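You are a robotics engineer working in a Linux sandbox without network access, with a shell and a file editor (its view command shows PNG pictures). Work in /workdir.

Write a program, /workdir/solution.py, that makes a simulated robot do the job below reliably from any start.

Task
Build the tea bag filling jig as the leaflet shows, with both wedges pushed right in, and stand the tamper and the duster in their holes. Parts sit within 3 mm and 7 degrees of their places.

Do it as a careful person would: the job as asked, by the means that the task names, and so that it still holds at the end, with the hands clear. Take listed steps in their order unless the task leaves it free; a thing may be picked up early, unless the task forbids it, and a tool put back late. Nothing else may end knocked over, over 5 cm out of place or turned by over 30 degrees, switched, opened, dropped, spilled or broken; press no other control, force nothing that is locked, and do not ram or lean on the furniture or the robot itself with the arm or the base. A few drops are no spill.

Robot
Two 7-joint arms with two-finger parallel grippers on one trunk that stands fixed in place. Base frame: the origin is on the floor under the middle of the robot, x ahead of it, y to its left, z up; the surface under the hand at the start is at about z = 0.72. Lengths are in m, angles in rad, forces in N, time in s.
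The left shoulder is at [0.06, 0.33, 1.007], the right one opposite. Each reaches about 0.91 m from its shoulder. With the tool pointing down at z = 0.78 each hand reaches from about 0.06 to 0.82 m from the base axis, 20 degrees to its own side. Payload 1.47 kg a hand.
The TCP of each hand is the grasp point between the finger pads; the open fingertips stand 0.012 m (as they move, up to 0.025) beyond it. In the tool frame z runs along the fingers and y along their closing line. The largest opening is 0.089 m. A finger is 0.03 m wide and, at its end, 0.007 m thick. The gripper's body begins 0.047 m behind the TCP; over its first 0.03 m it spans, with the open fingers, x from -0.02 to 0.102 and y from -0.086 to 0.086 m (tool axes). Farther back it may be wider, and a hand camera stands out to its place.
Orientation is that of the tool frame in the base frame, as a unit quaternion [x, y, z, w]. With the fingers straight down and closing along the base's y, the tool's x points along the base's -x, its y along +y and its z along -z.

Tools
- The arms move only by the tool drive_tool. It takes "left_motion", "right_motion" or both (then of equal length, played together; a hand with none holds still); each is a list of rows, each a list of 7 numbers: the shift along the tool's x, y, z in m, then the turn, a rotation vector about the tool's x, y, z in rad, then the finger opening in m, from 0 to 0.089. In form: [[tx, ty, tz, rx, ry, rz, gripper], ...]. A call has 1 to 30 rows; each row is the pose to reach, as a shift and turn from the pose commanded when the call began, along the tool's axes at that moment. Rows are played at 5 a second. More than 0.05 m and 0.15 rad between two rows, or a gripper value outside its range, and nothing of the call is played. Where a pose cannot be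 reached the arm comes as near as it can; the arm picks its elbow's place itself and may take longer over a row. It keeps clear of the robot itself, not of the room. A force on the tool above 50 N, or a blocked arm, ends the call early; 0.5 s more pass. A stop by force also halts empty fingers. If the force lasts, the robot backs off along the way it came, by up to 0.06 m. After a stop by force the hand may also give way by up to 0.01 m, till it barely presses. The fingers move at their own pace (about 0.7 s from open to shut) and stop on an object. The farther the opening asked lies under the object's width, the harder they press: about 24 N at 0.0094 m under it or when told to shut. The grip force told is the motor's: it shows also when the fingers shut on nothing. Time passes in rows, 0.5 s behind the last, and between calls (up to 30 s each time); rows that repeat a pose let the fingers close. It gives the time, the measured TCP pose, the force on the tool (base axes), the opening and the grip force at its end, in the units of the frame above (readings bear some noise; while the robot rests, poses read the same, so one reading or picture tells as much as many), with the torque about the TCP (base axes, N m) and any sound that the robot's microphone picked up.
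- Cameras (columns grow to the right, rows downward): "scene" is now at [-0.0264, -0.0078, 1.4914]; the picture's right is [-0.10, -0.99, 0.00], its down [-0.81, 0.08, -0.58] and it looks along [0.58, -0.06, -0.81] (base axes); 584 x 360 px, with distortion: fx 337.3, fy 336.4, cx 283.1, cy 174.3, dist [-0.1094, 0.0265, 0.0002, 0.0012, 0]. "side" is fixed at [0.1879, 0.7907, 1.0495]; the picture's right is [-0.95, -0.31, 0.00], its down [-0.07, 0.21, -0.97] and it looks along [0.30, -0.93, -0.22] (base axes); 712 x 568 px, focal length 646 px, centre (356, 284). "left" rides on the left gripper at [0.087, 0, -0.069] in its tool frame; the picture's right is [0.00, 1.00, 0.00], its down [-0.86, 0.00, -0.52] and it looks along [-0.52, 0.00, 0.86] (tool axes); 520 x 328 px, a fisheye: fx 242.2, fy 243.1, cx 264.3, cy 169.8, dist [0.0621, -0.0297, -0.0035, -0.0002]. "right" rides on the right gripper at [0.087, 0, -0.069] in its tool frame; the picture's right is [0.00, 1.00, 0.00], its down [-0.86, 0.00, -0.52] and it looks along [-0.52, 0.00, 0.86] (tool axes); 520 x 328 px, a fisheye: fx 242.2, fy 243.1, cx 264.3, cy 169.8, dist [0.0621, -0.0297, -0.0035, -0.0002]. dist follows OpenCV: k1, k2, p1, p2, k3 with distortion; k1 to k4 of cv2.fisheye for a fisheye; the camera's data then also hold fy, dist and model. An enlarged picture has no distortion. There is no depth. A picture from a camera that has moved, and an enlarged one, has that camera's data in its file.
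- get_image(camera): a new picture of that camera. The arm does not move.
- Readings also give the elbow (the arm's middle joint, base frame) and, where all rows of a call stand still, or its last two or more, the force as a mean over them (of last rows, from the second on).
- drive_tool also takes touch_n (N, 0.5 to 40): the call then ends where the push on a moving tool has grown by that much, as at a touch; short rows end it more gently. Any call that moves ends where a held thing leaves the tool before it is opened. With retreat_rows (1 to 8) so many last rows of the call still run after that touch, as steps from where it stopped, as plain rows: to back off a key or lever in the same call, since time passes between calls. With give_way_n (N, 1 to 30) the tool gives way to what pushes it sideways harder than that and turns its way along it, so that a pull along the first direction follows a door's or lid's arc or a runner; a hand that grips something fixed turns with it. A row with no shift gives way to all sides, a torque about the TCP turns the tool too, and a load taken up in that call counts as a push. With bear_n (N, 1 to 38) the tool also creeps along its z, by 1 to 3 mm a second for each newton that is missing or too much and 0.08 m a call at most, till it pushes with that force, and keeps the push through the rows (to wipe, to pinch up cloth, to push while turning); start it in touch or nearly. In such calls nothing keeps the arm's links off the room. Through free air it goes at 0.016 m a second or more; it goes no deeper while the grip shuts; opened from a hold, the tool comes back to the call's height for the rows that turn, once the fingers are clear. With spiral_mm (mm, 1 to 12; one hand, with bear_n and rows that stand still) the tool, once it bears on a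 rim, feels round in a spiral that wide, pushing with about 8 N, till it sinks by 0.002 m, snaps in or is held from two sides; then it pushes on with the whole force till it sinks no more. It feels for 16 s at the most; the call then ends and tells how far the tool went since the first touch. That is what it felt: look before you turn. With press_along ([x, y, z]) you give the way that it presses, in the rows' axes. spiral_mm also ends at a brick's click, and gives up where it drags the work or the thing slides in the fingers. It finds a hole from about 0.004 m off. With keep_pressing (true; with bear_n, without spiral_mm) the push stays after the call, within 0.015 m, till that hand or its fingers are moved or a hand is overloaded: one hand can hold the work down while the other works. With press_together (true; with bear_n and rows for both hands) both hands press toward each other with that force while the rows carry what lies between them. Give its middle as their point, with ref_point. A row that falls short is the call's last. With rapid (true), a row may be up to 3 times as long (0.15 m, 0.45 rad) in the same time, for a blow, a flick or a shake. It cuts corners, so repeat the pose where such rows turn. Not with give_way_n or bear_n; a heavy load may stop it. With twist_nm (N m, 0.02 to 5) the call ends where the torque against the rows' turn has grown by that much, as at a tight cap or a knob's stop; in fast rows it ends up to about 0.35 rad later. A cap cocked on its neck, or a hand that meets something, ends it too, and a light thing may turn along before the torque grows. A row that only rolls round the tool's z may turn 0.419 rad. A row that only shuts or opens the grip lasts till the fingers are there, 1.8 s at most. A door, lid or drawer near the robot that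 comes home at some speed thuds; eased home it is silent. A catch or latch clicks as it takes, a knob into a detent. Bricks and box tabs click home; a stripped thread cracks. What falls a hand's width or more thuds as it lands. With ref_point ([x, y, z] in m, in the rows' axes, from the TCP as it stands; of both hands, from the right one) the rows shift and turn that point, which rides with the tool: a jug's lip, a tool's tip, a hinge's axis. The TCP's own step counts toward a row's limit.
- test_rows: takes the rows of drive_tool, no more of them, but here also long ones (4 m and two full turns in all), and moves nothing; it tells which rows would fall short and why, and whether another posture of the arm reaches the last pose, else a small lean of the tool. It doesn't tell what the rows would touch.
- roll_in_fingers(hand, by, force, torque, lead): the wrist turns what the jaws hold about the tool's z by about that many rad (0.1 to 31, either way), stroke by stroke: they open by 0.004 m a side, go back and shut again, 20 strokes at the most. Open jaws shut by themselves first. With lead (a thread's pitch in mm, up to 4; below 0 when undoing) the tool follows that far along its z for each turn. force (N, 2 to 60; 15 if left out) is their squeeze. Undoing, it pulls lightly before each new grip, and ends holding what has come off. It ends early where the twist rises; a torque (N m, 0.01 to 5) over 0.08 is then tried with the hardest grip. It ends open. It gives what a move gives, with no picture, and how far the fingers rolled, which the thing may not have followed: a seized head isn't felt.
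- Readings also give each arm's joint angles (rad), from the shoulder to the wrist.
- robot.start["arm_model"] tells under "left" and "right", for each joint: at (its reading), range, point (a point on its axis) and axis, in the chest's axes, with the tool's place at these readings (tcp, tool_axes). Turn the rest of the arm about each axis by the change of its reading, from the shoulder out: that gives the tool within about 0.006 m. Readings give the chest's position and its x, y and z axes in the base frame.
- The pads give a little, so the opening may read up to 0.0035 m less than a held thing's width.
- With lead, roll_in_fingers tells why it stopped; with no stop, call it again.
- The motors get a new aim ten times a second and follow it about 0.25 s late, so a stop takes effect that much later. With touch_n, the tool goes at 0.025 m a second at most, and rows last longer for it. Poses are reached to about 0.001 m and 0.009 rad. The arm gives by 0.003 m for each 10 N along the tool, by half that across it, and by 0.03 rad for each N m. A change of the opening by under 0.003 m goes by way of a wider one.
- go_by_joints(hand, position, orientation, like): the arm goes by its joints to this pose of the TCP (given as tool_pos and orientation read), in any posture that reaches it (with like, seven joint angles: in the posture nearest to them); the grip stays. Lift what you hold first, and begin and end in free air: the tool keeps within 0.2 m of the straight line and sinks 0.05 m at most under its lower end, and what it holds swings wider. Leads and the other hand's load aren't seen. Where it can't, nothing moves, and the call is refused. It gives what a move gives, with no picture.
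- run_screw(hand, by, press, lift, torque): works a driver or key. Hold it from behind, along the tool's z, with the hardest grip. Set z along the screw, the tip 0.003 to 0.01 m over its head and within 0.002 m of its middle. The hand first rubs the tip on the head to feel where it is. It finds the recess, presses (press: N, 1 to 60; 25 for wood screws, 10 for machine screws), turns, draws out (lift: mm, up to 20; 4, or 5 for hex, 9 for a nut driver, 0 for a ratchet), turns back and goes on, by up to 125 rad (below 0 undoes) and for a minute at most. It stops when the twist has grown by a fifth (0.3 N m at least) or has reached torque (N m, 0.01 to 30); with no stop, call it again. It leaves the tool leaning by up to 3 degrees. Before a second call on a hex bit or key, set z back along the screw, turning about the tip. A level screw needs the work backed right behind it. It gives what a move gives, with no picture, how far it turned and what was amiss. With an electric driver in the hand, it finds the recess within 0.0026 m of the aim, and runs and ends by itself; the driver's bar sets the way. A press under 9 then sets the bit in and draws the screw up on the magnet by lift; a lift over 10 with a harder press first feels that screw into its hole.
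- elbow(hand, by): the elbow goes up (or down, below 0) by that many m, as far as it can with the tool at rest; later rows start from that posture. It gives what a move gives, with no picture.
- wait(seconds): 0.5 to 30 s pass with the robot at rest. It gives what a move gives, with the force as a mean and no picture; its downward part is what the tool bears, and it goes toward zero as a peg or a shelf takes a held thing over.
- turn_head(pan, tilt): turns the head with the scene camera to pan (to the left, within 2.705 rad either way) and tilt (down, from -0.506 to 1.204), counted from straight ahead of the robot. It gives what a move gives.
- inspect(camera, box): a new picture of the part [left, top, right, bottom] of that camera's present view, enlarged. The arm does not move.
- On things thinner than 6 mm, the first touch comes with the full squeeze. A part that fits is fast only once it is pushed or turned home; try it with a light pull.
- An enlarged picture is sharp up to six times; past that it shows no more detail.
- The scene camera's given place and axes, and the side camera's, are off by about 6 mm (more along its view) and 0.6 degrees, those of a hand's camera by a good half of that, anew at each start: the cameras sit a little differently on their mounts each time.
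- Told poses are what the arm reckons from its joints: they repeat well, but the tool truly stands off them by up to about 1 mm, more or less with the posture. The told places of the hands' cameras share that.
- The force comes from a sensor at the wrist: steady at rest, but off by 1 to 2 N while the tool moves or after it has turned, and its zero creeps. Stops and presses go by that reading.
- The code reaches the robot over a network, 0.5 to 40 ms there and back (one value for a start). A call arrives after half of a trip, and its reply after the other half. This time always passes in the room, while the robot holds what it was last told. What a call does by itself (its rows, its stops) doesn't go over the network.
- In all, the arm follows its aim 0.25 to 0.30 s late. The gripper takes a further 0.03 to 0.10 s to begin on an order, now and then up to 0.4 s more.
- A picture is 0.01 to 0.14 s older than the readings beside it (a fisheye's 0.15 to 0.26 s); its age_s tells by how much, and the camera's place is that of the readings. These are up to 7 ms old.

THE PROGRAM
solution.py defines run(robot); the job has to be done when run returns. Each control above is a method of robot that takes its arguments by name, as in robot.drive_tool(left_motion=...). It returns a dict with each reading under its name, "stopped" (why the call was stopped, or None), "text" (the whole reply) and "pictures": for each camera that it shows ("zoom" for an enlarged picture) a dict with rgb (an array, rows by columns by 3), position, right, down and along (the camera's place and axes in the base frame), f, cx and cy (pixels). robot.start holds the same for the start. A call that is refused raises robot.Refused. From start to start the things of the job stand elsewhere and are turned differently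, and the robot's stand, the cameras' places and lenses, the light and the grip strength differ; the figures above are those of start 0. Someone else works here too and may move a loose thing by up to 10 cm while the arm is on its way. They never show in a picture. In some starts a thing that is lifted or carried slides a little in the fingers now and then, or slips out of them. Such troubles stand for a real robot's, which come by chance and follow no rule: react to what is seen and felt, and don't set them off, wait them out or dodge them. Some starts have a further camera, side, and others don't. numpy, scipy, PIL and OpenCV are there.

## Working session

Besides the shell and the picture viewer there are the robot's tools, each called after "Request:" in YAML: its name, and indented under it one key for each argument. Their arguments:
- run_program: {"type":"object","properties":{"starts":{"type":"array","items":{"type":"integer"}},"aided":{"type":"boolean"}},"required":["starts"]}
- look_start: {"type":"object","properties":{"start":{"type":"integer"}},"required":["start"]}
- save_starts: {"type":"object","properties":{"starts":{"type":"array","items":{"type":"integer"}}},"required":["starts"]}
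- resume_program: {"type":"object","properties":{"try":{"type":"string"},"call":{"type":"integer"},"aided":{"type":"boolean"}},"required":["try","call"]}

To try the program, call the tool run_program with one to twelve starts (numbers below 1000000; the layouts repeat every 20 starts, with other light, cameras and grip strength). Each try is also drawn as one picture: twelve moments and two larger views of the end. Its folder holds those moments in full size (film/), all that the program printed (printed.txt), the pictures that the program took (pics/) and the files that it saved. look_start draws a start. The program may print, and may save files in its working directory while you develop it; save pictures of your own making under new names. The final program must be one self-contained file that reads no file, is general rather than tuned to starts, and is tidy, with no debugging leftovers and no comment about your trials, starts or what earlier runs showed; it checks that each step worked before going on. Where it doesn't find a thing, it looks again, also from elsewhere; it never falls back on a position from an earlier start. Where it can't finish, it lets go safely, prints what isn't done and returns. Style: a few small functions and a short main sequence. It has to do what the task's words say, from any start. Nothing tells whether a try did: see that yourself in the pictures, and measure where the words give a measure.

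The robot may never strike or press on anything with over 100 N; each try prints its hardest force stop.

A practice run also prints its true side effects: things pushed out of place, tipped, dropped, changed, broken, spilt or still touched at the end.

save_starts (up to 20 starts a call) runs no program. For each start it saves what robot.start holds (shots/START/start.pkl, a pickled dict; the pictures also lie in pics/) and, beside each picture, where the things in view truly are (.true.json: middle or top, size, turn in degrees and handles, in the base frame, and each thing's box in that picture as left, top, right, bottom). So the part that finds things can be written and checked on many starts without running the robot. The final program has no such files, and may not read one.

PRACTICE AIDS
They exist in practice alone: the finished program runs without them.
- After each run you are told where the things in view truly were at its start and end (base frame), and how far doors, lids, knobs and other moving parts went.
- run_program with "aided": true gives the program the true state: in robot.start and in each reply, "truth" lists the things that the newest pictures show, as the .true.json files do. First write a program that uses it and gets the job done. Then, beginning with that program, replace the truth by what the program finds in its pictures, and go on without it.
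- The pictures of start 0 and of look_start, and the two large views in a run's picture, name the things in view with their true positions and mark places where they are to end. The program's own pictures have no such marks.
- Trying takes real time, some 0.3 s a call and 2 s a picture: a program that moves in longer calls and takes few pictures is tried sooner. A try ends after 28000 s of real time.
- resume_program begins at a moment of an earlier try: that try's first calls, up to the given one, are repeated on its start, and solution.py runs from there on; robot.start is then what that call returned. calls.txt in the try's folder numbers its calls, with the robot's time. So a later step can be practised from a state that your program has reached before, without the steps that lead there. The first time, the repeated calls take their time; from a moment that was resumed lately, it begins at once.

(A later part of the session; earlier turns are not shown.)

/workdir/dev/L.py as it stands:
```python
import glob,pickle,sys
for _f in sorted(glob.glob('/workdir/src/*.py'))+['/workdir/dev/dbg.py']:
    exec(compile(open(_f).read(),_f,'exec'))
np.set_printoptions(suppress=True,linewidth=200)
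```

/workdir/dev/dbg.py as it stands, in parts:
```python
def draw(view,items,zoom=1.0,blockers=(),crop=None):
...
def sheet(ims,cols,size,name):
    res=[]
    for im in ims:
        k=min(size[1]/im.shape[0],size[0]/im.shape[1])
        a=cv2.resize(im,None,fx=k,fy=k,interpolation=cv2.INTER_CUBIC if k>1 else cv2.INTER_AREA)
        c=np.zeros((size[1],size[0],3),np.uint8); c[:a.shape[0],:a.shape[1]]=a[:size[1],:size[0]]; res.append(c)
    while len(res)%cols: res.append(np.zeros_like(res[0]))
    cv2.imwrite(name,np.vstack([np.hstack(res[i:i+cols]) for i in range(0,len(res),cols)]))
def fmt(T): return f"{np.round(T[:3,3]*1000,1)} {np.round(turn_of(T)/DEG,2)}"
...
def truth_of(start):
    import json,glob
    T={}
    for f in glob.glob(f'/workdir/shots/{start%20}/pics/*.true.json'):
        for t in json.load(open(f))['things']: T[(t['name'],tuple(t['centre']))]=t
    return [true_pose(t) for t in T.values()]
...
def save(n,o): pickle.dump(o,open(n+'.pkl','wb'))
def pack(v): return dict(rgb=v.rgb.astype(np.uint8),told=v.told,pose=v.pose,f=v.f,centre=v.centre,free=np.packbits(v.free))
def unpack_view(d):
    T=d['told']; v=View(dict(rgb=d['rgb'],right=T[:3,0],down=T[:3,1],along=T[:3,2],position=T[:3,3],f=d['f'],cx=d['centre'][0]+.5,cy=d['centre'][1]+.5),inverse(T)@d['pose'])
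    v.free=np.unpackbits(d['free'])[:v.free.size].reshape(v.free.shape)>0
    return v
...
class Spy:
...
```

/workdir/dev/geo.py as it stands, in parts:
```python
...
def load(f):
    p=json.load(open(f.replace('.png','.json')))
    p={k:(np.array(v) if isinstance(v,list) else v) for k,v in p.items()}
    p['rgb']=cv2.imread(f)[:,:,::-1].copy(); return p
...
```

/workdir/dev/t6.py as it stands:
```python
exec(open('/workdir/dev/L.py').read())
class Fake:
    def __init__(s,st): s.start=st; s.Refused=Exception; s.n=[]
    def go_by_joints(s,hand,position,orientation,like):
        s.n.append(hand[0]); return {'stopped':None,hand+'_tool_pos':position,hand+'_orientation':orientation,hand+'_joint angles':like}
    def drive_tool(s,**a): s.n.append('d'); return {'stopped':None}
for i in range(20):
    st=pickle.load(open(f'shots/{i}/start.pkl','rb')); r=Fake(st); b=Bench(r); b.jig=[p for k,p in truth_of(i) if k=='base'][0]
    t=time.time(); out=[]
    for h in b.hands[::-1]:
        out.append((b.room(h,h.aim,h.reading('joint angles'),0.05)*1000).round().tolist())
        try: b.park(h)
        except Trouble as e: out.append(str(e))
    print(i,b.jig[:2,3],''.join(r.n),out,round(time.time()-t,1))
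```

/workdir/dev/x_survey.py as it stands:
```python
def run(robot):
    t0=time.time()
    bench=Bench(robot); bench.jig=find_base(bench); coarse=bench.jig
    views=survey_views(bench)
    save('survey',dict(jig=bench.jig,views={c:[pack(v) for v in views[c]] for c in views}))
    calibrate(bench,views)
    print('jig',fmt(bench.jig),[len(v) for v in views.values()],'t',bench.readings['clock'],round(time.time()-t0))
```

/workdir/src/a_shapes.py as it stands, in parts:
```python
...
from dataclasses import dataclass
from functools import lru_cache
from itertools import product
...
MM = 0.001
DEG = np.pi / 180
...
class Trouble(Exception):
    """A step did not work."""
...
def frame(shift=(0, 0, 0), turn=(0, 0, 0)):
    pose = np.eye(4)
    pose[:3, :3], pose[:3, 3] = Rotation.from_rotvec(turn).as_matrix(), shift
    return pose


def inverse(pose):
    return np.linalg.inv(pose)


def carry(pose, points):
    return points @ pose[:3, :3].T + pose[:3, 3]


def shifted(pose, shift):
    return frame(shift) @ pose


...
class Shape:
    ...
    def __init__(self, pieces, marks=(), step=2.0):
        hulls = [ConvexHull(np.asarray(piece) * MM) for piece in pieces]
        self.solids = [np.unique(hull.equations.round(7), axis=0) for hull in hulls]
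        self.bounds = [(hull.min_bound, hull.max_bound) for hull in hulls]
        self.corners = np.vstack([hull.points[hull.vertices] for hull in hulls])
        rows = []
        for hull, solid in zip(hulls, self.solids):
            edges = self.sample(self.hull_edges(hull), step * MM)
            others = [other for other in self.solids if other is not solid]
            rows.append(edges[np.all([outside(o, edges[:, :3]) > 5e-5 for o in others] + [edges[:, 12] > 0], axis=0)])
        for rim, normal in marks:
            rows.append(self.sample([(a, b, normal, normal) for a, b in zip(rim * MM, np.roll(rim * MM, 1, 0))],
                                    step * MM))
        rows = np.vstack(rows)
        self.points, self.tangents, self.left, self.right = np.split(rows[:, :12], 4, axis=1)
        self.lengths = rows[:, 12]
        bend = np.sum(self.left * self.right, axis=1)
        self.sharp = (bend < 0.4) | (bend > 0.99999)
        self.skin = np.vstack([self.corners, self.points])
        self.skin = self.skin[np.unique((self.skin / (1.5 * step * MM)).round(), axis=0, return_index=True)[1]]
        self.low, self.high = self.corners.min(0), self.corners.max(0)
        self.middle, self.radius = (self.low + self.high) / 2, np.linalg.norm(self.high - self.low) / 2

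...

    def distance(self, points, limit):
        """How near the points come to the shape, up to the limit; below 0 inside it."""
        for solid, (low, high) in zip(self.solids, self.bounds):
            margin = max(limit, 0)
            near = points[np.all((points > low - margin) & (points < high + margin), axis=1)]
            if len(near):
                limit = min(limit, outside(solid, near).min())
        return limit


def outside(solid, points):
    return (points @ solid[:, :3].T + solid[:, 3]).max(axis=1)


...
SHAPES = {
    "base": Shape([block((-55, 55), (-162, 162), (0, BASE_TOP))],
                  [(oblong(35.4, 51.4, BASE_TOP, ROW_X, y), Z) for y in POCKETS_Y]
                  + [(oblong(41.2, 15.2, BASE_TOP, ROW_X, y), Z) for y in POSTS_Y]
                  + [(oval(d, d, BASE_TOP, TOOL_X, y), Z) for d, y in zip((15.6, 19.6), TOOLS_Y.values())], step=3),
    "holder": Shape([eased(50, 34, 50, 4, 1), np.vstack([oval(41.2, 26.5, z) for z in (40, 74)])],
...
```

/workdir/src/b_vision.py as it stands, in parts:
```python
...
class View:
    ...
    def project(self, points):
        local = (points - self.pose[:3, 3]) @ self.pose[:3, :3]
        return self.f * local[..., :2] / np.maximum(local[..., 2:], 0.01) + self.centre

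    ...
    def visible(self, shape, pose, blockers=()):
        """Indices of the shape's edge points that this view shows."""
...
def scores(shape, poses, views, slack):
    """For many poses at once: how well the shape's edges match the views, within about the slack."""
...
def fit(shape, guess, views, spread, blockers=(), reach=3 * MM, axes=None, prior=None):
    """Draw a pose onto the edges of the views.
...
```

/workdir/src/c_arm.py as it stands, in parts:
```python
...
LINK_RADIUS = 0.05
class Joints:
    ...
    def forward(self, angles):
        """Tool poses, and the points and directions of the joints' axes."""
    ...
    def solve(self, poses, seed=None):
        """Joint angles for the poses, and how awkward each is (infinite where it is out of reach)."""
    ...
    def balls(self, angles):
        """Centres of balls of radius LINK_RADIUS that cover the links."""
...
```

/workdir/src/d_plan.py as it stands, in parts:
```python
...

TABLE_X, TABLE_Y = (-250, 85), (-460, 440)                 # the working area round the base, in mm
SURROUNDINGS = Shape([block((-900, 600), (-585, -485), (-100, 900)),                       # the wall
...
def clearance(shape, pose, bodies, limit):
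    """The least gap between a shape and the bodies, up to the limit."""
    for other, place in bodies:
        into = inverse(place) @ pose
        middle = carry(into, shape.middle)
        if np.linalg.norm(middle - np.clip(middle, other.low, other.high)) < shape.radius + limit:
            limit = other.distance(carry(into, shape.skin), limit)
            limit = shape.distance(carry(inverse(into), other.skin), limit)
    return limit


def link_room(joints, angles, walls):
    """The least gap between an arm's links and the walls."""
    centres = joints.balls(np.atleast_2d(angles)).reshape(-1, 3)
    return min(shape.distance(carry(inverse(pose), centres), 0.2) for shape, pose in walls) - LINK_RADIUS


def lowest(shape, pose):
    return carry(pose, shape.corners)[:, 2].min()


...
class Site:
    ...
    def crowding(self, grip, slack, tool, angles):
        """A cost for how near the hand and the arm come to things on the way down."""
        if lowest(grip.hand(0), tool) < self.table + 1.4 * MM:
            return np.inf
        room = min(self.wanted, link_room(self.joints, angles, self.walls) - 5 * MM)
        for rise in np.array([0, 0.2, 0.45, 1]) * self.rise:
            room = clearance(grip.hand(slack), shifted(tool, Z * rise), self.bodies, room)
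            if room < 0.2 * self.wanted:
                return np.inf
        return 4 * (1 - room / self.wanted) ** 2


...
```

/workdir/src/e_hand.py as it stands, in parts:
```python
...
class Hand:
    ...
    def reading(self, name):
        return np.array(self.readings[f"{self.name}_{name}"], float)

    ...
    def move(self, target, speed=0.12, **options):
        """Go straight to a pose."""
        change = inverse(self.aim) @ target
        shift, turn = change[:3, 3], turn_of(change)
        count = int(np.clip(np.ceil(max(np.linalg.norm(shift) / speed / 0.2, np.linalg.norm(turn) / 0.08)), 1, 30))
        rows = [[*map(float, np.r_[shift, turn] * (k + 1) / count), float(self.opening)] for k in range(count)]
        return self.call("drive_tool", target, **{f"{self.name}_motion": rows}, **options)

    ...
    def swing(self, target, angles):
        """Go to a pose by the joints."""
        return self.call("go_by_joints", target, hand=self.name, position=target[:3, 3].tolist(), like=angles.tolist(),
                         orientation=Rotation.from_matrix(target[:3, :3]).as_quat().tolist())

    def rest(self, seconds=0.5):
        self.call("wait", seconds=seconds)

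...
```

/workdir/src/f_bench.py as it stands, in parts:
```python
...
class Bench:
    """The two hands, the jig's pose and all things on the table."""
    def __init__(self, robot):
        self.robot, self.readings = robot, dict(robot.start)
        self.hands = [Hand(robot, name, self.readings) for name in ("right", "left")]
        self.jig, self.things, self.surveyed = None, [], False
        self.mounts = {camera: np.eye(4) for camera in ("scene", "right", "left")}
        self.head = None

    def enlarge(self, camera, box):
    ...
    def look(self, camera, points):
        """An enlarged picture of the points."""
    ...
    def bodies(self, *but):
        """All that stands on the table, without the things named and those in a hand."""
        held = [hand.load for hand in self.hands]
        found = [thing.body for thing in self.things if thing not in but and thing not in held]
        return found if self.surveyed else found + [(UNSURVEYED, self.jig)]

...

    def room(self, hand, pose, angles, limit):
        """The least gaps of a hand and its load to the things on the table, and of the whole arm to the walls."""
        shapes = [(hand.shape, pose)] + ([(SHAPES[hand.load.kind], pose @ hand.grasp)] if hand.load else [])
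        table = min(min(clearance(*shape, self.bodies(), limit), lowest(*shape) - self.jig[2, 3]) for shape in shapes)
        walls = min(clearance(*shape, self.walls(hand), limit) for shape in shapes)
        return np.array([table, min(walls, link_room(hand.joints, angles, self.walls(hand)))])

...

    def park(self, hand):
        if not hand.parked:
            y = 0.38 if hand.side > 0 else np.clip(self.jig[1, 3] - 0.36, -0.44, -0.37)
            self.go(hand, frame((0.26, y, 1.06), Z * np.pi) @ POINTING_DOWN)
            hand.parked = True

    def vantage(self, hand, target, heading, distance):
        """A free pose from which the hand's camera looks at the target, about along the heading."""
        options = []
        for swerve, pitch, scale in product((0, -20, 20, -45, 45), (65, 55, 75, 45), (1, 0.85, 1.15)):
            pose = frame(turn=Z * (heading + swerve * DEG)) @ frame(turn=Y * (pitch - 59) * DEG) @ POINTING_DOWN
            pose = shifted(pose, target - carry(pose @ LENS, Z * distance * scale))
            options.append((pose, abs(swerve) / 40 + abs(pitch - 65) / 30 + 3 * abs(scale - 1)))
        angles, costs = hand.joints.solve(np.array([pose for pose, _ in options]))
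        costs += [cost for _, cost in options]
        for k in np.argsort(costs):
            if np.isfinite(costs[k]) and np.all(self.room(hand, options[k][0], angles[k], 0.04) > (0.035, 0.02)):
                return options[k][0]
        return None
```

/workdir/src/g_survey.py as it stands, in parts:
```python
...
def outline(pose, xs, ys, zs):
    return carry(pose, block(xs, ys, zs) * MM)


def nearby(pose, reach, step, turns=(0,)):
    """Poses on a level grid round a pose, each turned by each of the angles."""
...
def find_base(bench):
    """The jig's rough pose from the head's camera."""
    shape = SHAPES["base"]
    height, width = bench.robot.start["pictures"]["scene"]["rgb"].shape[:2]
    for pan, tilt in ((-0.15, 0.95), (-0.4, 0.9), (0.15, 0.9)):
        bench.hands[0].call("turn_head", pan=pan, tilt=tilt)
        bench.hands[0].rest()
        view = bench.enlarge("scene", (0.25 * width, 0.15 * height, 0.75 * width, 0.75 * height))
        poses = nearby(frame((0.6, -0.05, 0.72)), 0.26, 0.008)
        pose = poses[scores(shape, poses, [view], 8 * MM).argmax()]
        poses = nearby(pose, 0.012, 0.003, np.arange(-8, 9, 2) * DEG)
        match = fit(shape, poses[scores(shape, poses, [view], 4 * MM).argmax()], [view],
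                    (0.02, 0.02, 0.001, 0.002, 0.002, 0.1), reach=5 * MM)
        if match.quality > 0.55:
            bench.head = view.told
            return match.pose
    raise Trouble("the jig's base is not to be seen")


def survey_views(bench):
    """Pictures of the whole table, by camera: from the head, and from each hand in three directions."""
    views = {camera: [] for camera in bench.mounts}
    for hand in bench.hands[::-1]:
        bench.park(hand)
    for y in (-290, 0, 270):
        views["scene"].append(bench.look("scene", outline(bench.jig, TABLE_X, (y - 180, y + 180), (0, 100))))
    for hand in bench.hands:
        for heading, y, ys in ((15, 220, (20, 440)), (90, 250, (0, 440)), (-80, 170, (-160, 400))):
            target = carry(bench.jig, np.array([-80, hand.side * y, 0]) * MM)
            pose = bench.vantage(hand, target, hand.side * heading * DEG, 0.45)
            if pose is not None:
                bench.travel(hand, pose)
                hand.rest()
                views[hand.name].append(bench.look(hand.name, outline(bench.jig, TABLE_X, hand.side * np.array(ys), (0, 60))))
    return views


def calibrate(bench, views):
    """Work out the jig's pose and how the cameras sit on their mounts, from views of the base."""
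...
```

```bash
cd /workdir; python - <<'E'
p='src/a_shapes.py'; s=open(p).read()
a=s.index("    def distance(self"); b=s.index("def outside(")
s=s[:a]+'''    def gaps(self, points, limit):
        """How far each point lies from the shape, up to the limit; below 0 inside it."""
        gaps, margin = np.full(points.shape[:-1], float(limit)), max(limit, 0)
        near = np.all((points > self.low - margin) & (points < self.high + margin), axis=-1)
        if near.any():
            gaps[near] = np.minimum(limit, np.min([outside(solid, points[near]) for solid in self.solids], axis=0))
        return gaps

    @cached_property
    def dots(self):
        """Points about a centimetre apart all over the surface."""
        shares = np.array([(i, j, 16 - i - j) for i in range(17) for j in range(17 - i)]) / 16
        dots = np.vstack([self.corners, *(shares @ self.facets)])
        return dots[np.unique((dots / 0.012).round(), axis=0, return_index=True)[1]]


'''+s[b:]
s=s.replace("        self.bounds = [(hull.min_bound, hull.max_bound) for hull in hulls]\n","        self.facets = np.vstack([hull.points[hull.simplices] for hull in hulls])\n")
s=s.replace("from functools import lru_cache","from functools import cached_property, lru_cache")
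s=s.replace('''def carry(pose, points):
    return points @ pose[:3, :3].T + pose[:3, 3]
''','''def carry(pose, points):
    """Points moved by a pose, or by each of a list of poses."""
    if pose.ndim == 3:
        return points @ pose[:, :3, :3].transpose(0, 2, 1) + pose[:, None, :3, 3]
    return points @ pose[:3, :3].T + pose[:3, 3]
''')
open(p,'w').write(s)

p='src/d_plan.py'; s=open(p).read()
s=s.replace('''            limit = other.distance(carry(into, shape.skin), limit)
            limit = shape.distance(carry(inverse(into), other.skin), limit)
''','''            limit = other.gaps(carry(into, shape.skin), limit).min()
            limit = shape.gaps(carry(inverse(into), other.skin), limit).min()
''')
a=s.index("def link_room"); b=s.index("def lowest")
s=s[:a]+'''def least_gaps(points, bodies, limit):
    """For each set of points, the least gap to the bodies, up to the limit."""
    low, high = points.reshape(-1, 3).min(axis=0), points.reshape(-1, 3).max(axis=0)
    gaps = np.full(len(points), limit)
    for shape, pose in bodies:
        middle = carry(pose, shape.middle)
        if np.linalg.norm(middle - np.clip(middle, low, high)) < shape.radius + limit:
            gaps = np.minimum(gaps, shape.gaps(carry(inverse(pose), points), limit).min(axis=1))
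    return gaps


def link_room(joints, angles, walls):
    """For each posture, the least gap between the arm's links and the walls."""
    return least_gaps(joints.balls(angles), walls, 0.05 + LINK_RADIUS) - LINK_RADIUS


'''+s[b:]
s=s.replace("link_room(self.joints, angles, self.walls) - 5 * MM","link_room(self.joints, angles[None], self.walls)[0] - 5 * MM")
open(p,'w').write(s)

p='src/f_bench.py'; s=open(p).read()
a=s.index("    def room(self"); b=s.index("    def park(")
s=s[:a]+'''    def room(self, hand, poses, angles):
        """For each posture: the gap of hand and load to the things on the table, and of the whole arm to the walls."""
        dots = np.vstack([hand.shape.dots] + ([carry(hand.grasp, SHAPES[hand.load.kind].dots)] if hand.load else []))
        dots, walls = carry(poses, dots), self.walls(hand)
        return (np.minimum(least_gaps(dots, self.bodies(), 0.04), dots[..., 2].min(axis=1) - self.jig[2, 3]),
                np.minimum(least_gaps(dots, walls, 0.04), link_room(hand.joints, angles, walls)))

    def lifts(self, hand, pose, seed=None):
        """Some poses in free air straight above a pose, with their joint angles."""
        poses = np.array([shifted(pose, Z * height) for height in np.arange(0, 0.25, 0.02)])
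        angles, costs = hand.joints.solve(poses, seed)
        if seed is not None:
            angles[0], costs[0] = seed, 0
        free = np.isfinite(costs) & (self.room(hand, poses, angles)[0] > 0.024)
        return list(zip(poses[free], angles[free]))[:7:2]

    def shortfall(self, hand, postures):
        """By how much the arm comes nearer to things than wanted while its joints run through the postures."""
        path = np.vstack([np.linspace(a, b, 2 + int(np.max(np.abs(b - a) * (30, 30, 20, 30, 15, 15, 6))))
                          for a, b in zip(postures, postures[1:])])
        poses, share = hand.joints.forward(path)[0], np.linspace(0, 1, len(path))
        if poses[:, 2, 3].min() < poses[[0, -1], 2, 3].min() - 0.04:
            return np.inf
        table, walls = self.room(hand, poses, path)
        ends = np.minimum(walls[0] + 0.05 * share, walls[-1] + 0.05 * (1 - share))
        if table.min() < 0.014 or walls.min() < min(0.01, ends.min() - 0.001):
            return np.inf
        return max(0, np.max(np.minimum(ends, 0.025) - walls), 0.02 - table.min())

    def route(self, hand, goal):
        """A way to a pose: up, across by the joints (if need be with a detour), and down."""
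        pairs = list(product(self.lifts(hand, hand.aim, hand.reading("joint angles")), self.lifts(hand, goal)))
        pairs.sort(key=lambda pair: pair[0][0][2, 3] + pair[1][0][2, 3])
        chance, best = np.random.default_rng(0), (np.inf, None)
        for trial in range(150 if pairs else 0):
            route = list(pairs[trial % len(pairs)])
            if trial >= len(pairs):
                via = route[0][1] + (route[1][1] - route[0][1]) * chance.uniform(0, 1, 7)
                via += chance.normal(0, 0.2, 7) * (1, 1, 0, 1, 0, 0, 0)
                route.insert(1, (hand.joints.forward(via[None])[0][0], via))
                if not np.isfinite(hand.joints.solve(route[1][0][None], via)[1][0]):
                    continue
            best = min(best, (self.shortfall(hand, [angles for _, angles in route]), route), key=lambda b: b[0])
            if best[0] <= 0.0002 * max(5, trial - len(pairs)):
                break
        if best[1] is None:
            raise Trouble(f"the {hand.name} hand has no free way")
        return best[1]

    def go(self, hand, goal):
        route, hand.parked = self.route(hand, goal), False
        stop = route[0][0][2, 3] > hand.aim[2, 3] + MM and hand.move(route[0][0], speed=0.15)
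        for pose, angles in route[1:]:
            stop = stop or hand.swing(pose, angles)
        stop = stop or (route[-1][0][2, 3] > goal[2, 3] + MM and hand.move(goal))
        if stop:
            raise Trouble(f"the {hand.name} hand was stopped on its way: {stop}")

    def travel(self, hand, goal):
        """Bring a hand to a pose in free air, with the other one out of the way."""
        for other in self.hands:
            if other is not hand:
                self.park(other)
        self.go(hand, goal)

'''+s[b:]
a=s.index("        angles, costs = hand.joints.solve(np.array([pose for pose, _ in options]))")
s=s[:a]+'''        poses = np.array([pose for pose, _ in options])
        angles, costs = hand.joints.solve(poses)
        table, walls = self.room(hand, poses, angles)
        costs += np.where((table > 0.035) & (walls > 0.02), [cost for _, cost in options], np.inf)
        return poses[costs.argmin()] if np.isfinite(costs.min()) else None
'''
s=s.replace("        self.head = None\n","        self.head, self.sightings = None, []\n")
open(p,'w').write(s)

p='src/g_survey.py'; s=open(p).read()
s=s[:s.index("def survey_views")]+'''def calibrate(bench, camera, view):
    """With one more view of the base, work out anew the jig's pose and how the cameras sit on their mounts."""
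    shape, poses = SHAPES["base"], nearby(bench.jig, 0.036, 0.003)
    match = fit(shape, poses[scores(shape, poses, [view], 3 * MM).argmax()], [view],
                (0.02, 0.02, 0.01, 0.02, 0.02, 0.03), reach=5 * MM)
    if match.quality < 0.65 or match.seen < 0.25:
        return
    points = shape.points[view.visible(shape, match.pose)[::12]]
    bench.sightings.append((camera, view, points, view.project(carry(match.pose, points))))
    spreads = np.ravel([np.repeat((3 * MM, 0.3 * DEG), 3) * (2 if name == "scene" else 1) for name in bench.mounts])

    def unpack(values):
        mounts = [frame(v[:3], v[3:]) for v in values[4:].reshape(-1, 6)]
        return frame(values[:3], Z * values[3]), dict(zip(bench.mounts, mounts))

    def errors(values):
        jig, mounts = unpack(values)
        misses = [values[4:] / spreads, [(values[2] - TABLE_Z) / (0.5 * MM)]]
        for name, seen, points, pixels in bench.sightings:
            seen.pose = seen.told @ mounts[name]
            misses.append((seen.project(carry(jig, points)) - pixels).ravel() * 6 / np.sqrt(len(points)))
        return np.concatenate(misses)

    bench.jig, bench.mounts = unpack(least_squares(errors, np.r_[bench.jig[:3, 3], 0, 0 * spreads], x_scale=0.01).x)


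def table_pictures(bench, hands):
    """Pictures of the table, each with its camera: from the head, and from the hands in three directions."""
    for hand in bench.hands[::-1]:
        bench.park(hand)
    for y in (-290, 0, 270):
        yield "scene", bench.look("scene", outline(bench.jig, TABLE_X, (y - 180, y + 180), (0, 100)))
    for hand in hands:
        for heading, y, ys in ((15, 220, (20, 440)), (90, 250, (0, 440)), (-80, 170, (-160, 400))):
            target = carry(bench.jig, np.array([-80, hand.side * y, 0]) * MM)
            pose = bench.vantage(hand, target, hand.side * heading * DEG, 0.45)
            if pose is not None:
                bench.travel(hand, pose)
                hand.rest()
                yield hand.name, bench.look(hand.name, outline(bench.jig, TABLE_X, hand.side * np.array(ys), (0, 60)))


def first_views(bench):
    """Find the base, calibrate the cameras on it, and return views of the whole table."""
    bench.jig, pictures = find_base(bench), []
    for camera in bench.mounts:
        calibrate(bench, camera, bench.look(camera, carry(bench.jig, SHAPES["base"].corners * 1.2)))
    for camera, view in table_pictures(bench, bench.hands[::-1]):
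        calibrate(bench, camera, view)
        pictures.append((camera, view))
    for camera, view in pictures:
        view.pose = view.told @ bench.mounts[camera]
    return [view for _, view in pictures]
'''
s=s.replace("frame((0.6, -0.05, 0.72))","frame((0.6, -0.05, TABLE_Z))")
open(p,'w').write(s)
p='src/d_plan.py'; s=open(p).read()
s=s.replace("TABLE_X, TABLE_Y =","TABLE_Z = 0.72\nTABLE_X, TABLE_Y =")
open(p,'w').write(s)
open('dev/x_survey.py','w').write('''def run(robot):
    t0=time.time(); robot=Spy(robot)
    bench=Bench(robot); views=first_views(bench)
    save('survey',dict(jig=bench.jig,views=[pack(v) for v in views]))
    print('jig',fmt(bench.jig),len(views),len(bench.sightings),'t',bench.readings['clock'],round(time.time()-t0))
''')
E
sed -i 's/out.append((b.room(h,h.aim,h.reading(.joint angles.),0.05)\*1000).round().tolist())/pass/' dev/t6.py; sed -i "s/if k=='base'\]\[0\]/if k=='base'][0]; b.jig[1,3]+=0.01/" dev/t6.py
python dev/t6.py | cut -c1-80 | awk '{printf "%s | ", $0} NR%4==0{print ""}'; dev/build.sh dbg x_survey
```

```text
0 [ 0.59  -0.105] lr [] 0.5 | 1 [ 0.59  -0.105] lrrd [] 1.3 | 2 [ 0.59  -0.005] ldrrd [] 3.7 | 3 [ 0.59  -0.105] lr [] 0.3 | 
4 [ 0.54  -0.155] lr [] 0.1 | 5 [ 0.64  -0.105] lr [] 0.1 | 6 [ 0.64  -0.005] lr [] 0.2 | 7 [ 0.59  -0.005] lrrd [] 2.0 | 
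8 [ 0.59  -0.105] lr [] 0.1 | 9 [ 0.69  -0.155] lr [] 0.1 | 10 [ 0.64  -0.005] ldrrd [] 3.4 | 11 [ 0.59  -0.155] lr [] 0.1 | 
12 [ 0.59  -0.055] lrd [] 0.3 | 13 [ 0.54  -0.105] lr [] 0.1 | 14 [ 0.64  -0.005] lr [] 0.1 | 15 [ 0.59  -0.005] l ['the right hand has no free way'] 4.9 | 
16 [ 0.64  -0.155] lr [] 0.1 | 17 [ 0.64  -0.105] lr [] 0.2 | 18 [ 0.54  -0.055] lrrd [] 0.5 | 19 [ 0.64  -0.105] dlr [] 0.1 | 
974 solution.py
```

Request:
run_program:
  starts: [14,15]

```text
start 14: the program ran to its end; ended at 47 s after 30 calls; force stops 0; side effects: none; picture: runs/011_start14/film.png
truly, at the start (base frame, m): jig base middle [0.64, -0.015, 0.732], turned -90.0 degrees; bag holder middle [0.462, -0.396, 0.757], turned -170.0 degrees; bag holder middle [0.569, -0.252, 0.757], turned -136.0 degrees; bag holder middle [0.554, -0.411, 0.757], turned 104.0 degrees; bag holder middle [0.437, -0.223, 0.757], turned -139.0 degrees; upright middle [0.511, -0.287, 0.783], turned 173.0 degrees; upright middle [0.509, -0.347, 0.783], turned -90.0 degrees; funnel bar middle [0.537, -0.019, 0.726], turned -89.0 degrees; locking wedge middle [0.516, 0.203, 0.729], turned -111.0 degrees; locking wedge middle [0.442, 0.256, 0.729], turned 4.0 degrees; leaf funnel middle [0.576, 0.34, 0.757], turned -131.0 degrees; leaf funnel middle [0.663, 0.319, 0.761], turned -82.0 degrees; leaf funnel middle [0.446, 0.177, 0.757], turned -163.0 degrees; leaf funnel middle [0.463, 0.31, 0.757], turned 178.0 degrees; leaf tamper middle [0.656, -0.337, 0.771], turned -99.0 degrees; leaf duster middle [0.648, -0.391, 0.772], turned -99.0 degrees
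truly, at the end (base frame, m): jig base middle [0.64, -0.015, 0.732], turned -90.0 degrees; bag holder middle [0.462, -0.396, 0.757], turned -170.0 degrees; bag holder middle [0.569, -0.252, 0.757], turned -136.0 degrees; bag holder middle [0.554, -0.411, 0.757], turned 104.0 degrees; bag holder middle [0.437, -0.223, 0.757], turned -139.0 degrees; upright middle [0.511, -0.287, 0.783], turned 173.0 degrees; upright middle [0.509, -0.347, 0.783], turned -90.0 degrees; funnel bar middle [0.537, -0.019, 0.726], turned -89.0 degrees; locking wedge middle [0.516, 0.203, 0.729], turned -111.0 degrees; locking wedge middle [0.442, 0.256, 0.729], turned 4.0 degrees; leaf funnel middle [0.576, 0.34, 0.757], turned -131.0 degrees; leaf funnel middle [0.663, 0.319, 0.761], turned -82.0 degrees; leaf funnel middle [0.446, 0.177, 0.757], turned -163.0 degrees; leaf funnel middle [0.463, 0.31, 0.757], turned 178.0 degrees; leaf tamper middle [0.656, -0.337, 0.771], turned -99.0 degrees; leaf duster middle [0.648, -0.391, 0.772], turned -99.0 degrees
jig [639.3 -14.7 720.2] [0.   0.   0.12] 9 12 t 46.6 42

start 15: the program ran to its end; ended at 52 s after 33 calls; force stops 0; side effects: none; picture: runs/011_start15/film.png
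truly, at the start (base frame, m): jig base middle [0.59, -0.015, 0.732], turned -90.0 degrees; bag holder middle [0.436, -0.226, 0.757], turned 92.0 degrees; bag holder middle [0.482, -0.379, 0.757], turned -82.0 degrees; bag holder middle [0.505, -0.284, 0.757], turned 54.0 degrees; bag holder middle [0.415, -0.396, 0.757], turned 53.0 degrees; upright middle [0.392, -0.162, 0.783], turned -162.0 degrees; upright middle [0.538, -0.391, 0.783], turned 31.0 degrees; funnel bar middle [0.472, 0.026, 0.726], turned -91.0 degrees; locking wedge middle [0.423, 0.24, 0.729], turned 142.0 degrees; locking wedge middle [0.452, 0.301, 0.729], turned 97.0 degrees; leaf funnel middle [0.618, 0.375, 0.757], turned -98.0 degrees; leaf funnel middle [0.437, 0.404, 0.757], turned 81.0 degrees; leaf funnel middle [0.534, 0.245, 0.761], turned -87.0 degrees; leaf funnel middle [0.606, 0.197, 0.757], turned 126.0 degrees; leaf tamper middle [0.632, -0.345, 0.771], turned -90.0 degrees; leaf duster middle [0.632, -0.4, 0.772], turned -90.0 degrees
truly, at the end (base frame, m): jig base middle [0.59, -0.015, 0.732], turned -90.0 degrees; bag holder middle [0.436, -0.226, 0.757], turned 92.0 degrees; bag holder middle [0.482, -0.379, 0.757], turned -82.0 degrees; bag holder middle [0.505, -0.284, 0.757], turned 54.0 degrees; bag holder middle [0.415, -0.396, 0.757], turned 53.0 degrees; upright middle [0.392, -0.162, 0.783], turned -162.0 degrees; upright middle [0.538, -0.391, 0.783], turned 31.0 degrees; funnel bar middle [0.472, 0.026, 0.726], turned -91.0 degrees; locking wedge middle [0.423, 0.24, 0.729], turned 142.0 degrees; locking wedge middle [0.452, 0.301, 0.729], turned 97.0 degrees; leaf funnel middle [0.618, 0.375, 0.757], turned -98.0 degrees; leaf funnel middle [0.437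, 0.404, 0.757], turned 81.0 degrees; leaf funnel middle [0.534, 0.245, 0.761], turned -87.0 degrees; leaf funnel middle [0.606, 0.197, 0.757], turned 126.0 degrees; leaf tamper middle [0.632, -0.345, 0.771], turned -90.0 degrees; leaf duster middle [0.632, -0.4, 0.772], turned -90.0 degrees
jig [590.4 -13.9 719.6] [0.   0.   0.21] 9 12 t 51.7 50
```

```bash
cd /workdir; sed -i 's/walls.min() < min(0.01, ends.min() - 0.001)/walls.min() < min(0.005, ends.min() - 0.003)/' src/f_bench.py
cat > dev/mkdata.py <<'E'
exec(open('/workdir/dev/L.py').read())
import os,types
os.makedirs('data',exist_ok=True)
for i in range(20):
    f=sorted(glob.glob(f'runs/0[01][0189]_start{i}/survey.pkl'))[-1]
    d=pickle.load(open(f,'rb'))
    if isinstance(d['views'],dict):
        b=types.SimpleNamespace(jig=d['jig'],mounts={c:np.eye(4) for c in d['views']},sightings=[])
        vs=[(c,unpack_view(v)) for c in d['views'] for v in d['views'][c]]
        for c,v in vs: calibrate(b,c,v)
        for c,v in vs: v.pose=v.told@b.mounts[c]
        d=dict(jig=b.jig,views=[pack(v) for c,v in vs])
    pickle.dump(d,open(f'data/{i}.pkl','wb'))
    base=[p for k,p in truth_of(i) if k=='base'][0]
    print(i,fmt(inverse(base)@d['jig']),end=' | ')
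E
python dev/mkdata.py
cat >> dev/dbg.py <<'E'
def load_data(i):
    d=pickle.load(open(f'/workdir/data/{i}.pkl','rb')); return d['jig'],[unpack_view(v) for v in d['views']]
E
cat > dev/t7.py <<'E'
exec(open('/workdir/dev/L.py').read())
ims=[]
for i in range(20):
    jig,vs=load_data(i); ims.append(vs[0].rgb.astype(np.uint8)[:,:,::-1])
sheet(ims,5,(320,197),'v/a.png')
E
python dev/t7.py
```

```text
0 [ 0.7  0.1 -0. ] [ 0.   0.  -0.3] | 1 [ 1.7  0.2 -0.2] [0.   0.   0.05] | 2 [-0.8  1.   0.2] [0.   0.   0.22] | 3 [-1.1  0.5 -0. ] [ 0.    0.   -0.01] | 4 [-1.   0.8 -0.1] [0.   0.   0.15] | 5 [-0.1  0.4  0. ] [0.   0.   0.12] | 6 [ 0.3  0.  -0. ] [ 0.    0.   -0.01] | 7 [1.1 0.2 0.1] [ 0.   0.  -0.1] | 8 [ 0.   0.1 -0.2] [0.   0.   0.28] | 9 [-0.2 -1.3 -0.1] [ 0.    0.   -0.01] | 10 [-0.3  0.  -0.3] [ 0.    0.   -0.03] | 11 [ 0.6  0.1 -0.1] [ 0.    0.   -0.09] | 12 [ 0.9 -0.7 -0.1] [ 0.    0.   -0.16] | 13 [ 0.9 -0.2  0.1] [0.   0.   0.13] | 14 [-0.7  0.3  0.2] [0.   0.   0.12] | 15 [ 0.4  1.1 -0.4] [0.   0.   0.21] | 16 [ 0.3 -0.1  0.1] [ 0.    0.   -0.22] | 17 [-0.8  0.8 -0. ] [0.   0.   0.26] | 18 [ 0.4 -1.   0.1] [ 0.    0.   -0.09] | 19 [ 0.4 -0.8  0. ] [ 0.    0.   -0.36] | 
```

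View /workdir/v/a.png

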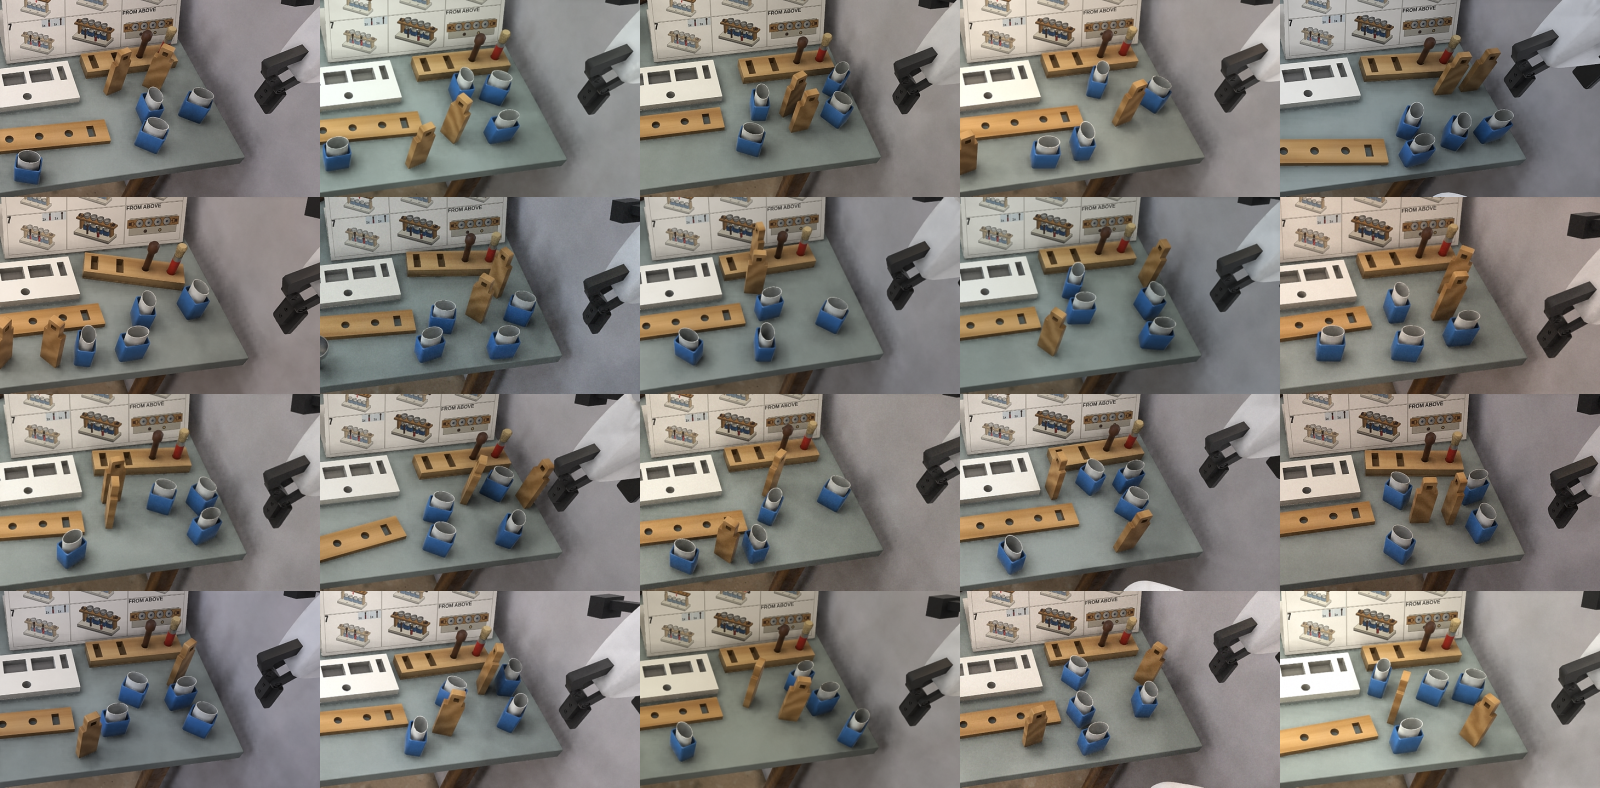

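```bash
cd /workdir; cat > dev/t8.py <<'E'
exec(open('/workdir/dev/L.py').read())
ims=[]; res={}
for i in range(20):
    jig,vs=load_data(i); out=[]
    for kind,c,turns in (('tool rack',(20,-310),np.arange(-21,22,3)),('funnel rack',(0,290),np.arange(-45,45,5))):
        sh=SHAPES[kind]
        poses=nearby(jig@frame((c[0]*MM,c[1]*MM,0)),0.08 if kind[0]=='f' else 0.05,0.007,turns*DEG); s=scores(sh,poses,vs,6*MM)
        m=fit(sh,poses[s.argmax()],vs,(.01,.01,.0002,.001,.001,.1),reach=6*MM); res[i,kind]=m.pose
        out.append(f"{s.max():.2f} {fmt(inverse(jig)@m.pose)} q{m.quality:.2f}")
        if i in(1,9):
            for v in ([vs[0],vs[4],vs[5]] if kind[0]=='t' else [vs[2],vs[7],vs[8]]): ims.append(draw(v,[(sh,m.pose)],3,crop=20))
    print(i,*out)
pickle.dump(res,open('data/racks.pkl','wb'))
sheet(ims,3,(520,380),'v/a.png')
E
python dev/t8.py
```

```text
0 0.59 [  42.8 -305.4   -0.1] [-0.    0.01  0.17] q0.70 0.59 [ -1.6 337.   -0. ] [ 0.  -0.   3.9] q0.59
1 0.65 [  30.4 -324.3   -0.1] [0.   0.   0.17] q0.72 0.60 [-26.1 301.3   0. ] [ 0.   -0.01 -0.11] q0.53
2 0.71 [  19.9 -327.6    0. ] [ 0.    0.   -0.14] q0.74 0.73 [-26.3 300.2   0.1] [ 0.01 -0.01  0.15] q0.58
3 0.68 [  42.5 -304.     0. ] [ 0.01  0.   -0.01] q0.74 0.53 [-28.9 252.7   0. ] [-0.   -0.    1.63] q0.57
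4 0.70 [  19.6 -298.4    0. ] [ 0.01  0.   -3.67] q0.73 0.63 [-11.  308.4   0. ] [ 0.   -0.    1.51] q0.60
5 0.73 [   4.6 -297.4   -0.2] [  0.  -0. -17.] q0.79 0.54 [-32.3 316.2   0. ] [-0.   -0.   -0.52] q0.52
6 0.67 [  28.3 -301.9   -0.1] [ 0.    0.   -6.96] q0.78 0.60 [-21.9 327.7  -0. ] [ 0.01 -0.01  3.76] q0.63
7 0.58 [  31.3 -285.    -0.1] [ 0.01 -0.    1.9 ] q0.65 0.61 [-25.2 286.5   0.1] [ 0.    0.   -0.42] q0.55
8 0.69 [  42.7 -304.9   -0.1] [0.   0.01 0.2 ] q0.78 0.60 [-24.1 301.4  -0. ] [ 0. -0.  0.] q0.51
9 0.71 [  43.  -305.2   -0.1] [0.   0.01 0.23] q0.82 0.77 [-25.1 301.6   0. ] [ 0.   -0.01  0.09] q0.61
10 0.65 [  23.8 -312.7   -0.1] [-0.    0.01 -5.27] q0.74 0.65 [  1.8 293.7  -0. ] [ 0.   -0.    1.04] q0.51
11 0.69 [  19.1 -333.4   -0.2] [-0.    0.   -0.09] q0.71 0.71 [-26.3 300.8   0. ] [ 0.   -0.01  0.01] q0.58
12 0.69 [  42.8 -305.2   -0.1] [-0.    0.01  0.06] q0.76 0.71 [-25.9 298.9  -0.1] [ 0.01 -0.01 -0.18] q0.67
13 0.59 [  34.9 -320.5    0. ] [0.   0.01 2.43] q0.73 0.62 [ -3.9 271.8  -0. ] [ 0.   -0.01 -4.56] q0.61
14 0.71 [  20.7 -296.6   -0. ] [ 0.    0.   -8.69] q0.75 0.66 [-12.1 285.9  -0. ] [ 0.01 -0.    7.15] q0.61
15 0.73 [  42.9 -305.3   -0. ] [0.01 0.   0.13] q0.77 0.59 [-17.5 302.6  -0. ] [ 0.01 -0.01  3.1 ] q0.56
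16 0.70 [  24.3 -288.6   -0.1] [-0.    0.    1.78] q0.73 0.64 [-24.  301.2  -0. ] [ 0.01 -0.    0.22] q0.54
17 0.71 [  39.6 -303.3   -0.1] [0.   0.   1.25] q0.74 0.69 [-25.5 286.9  -0. ] [ 0.   -0.    0.98] q0.55
18 0.66 [  43.1 -305.7   -0.1] [0.   0.01 0.37] q0.79 0.61 [-19.  285.8  -0. ] [  0.01  -0.   -14.39] q0.54
19 0.69 [  42.6 -304.8   -0.1] [0.  0.  0.1] q0.74 0.58 [-11.  292.9   0. ] [ 0.   -0.01 -1.38] q0.47
```

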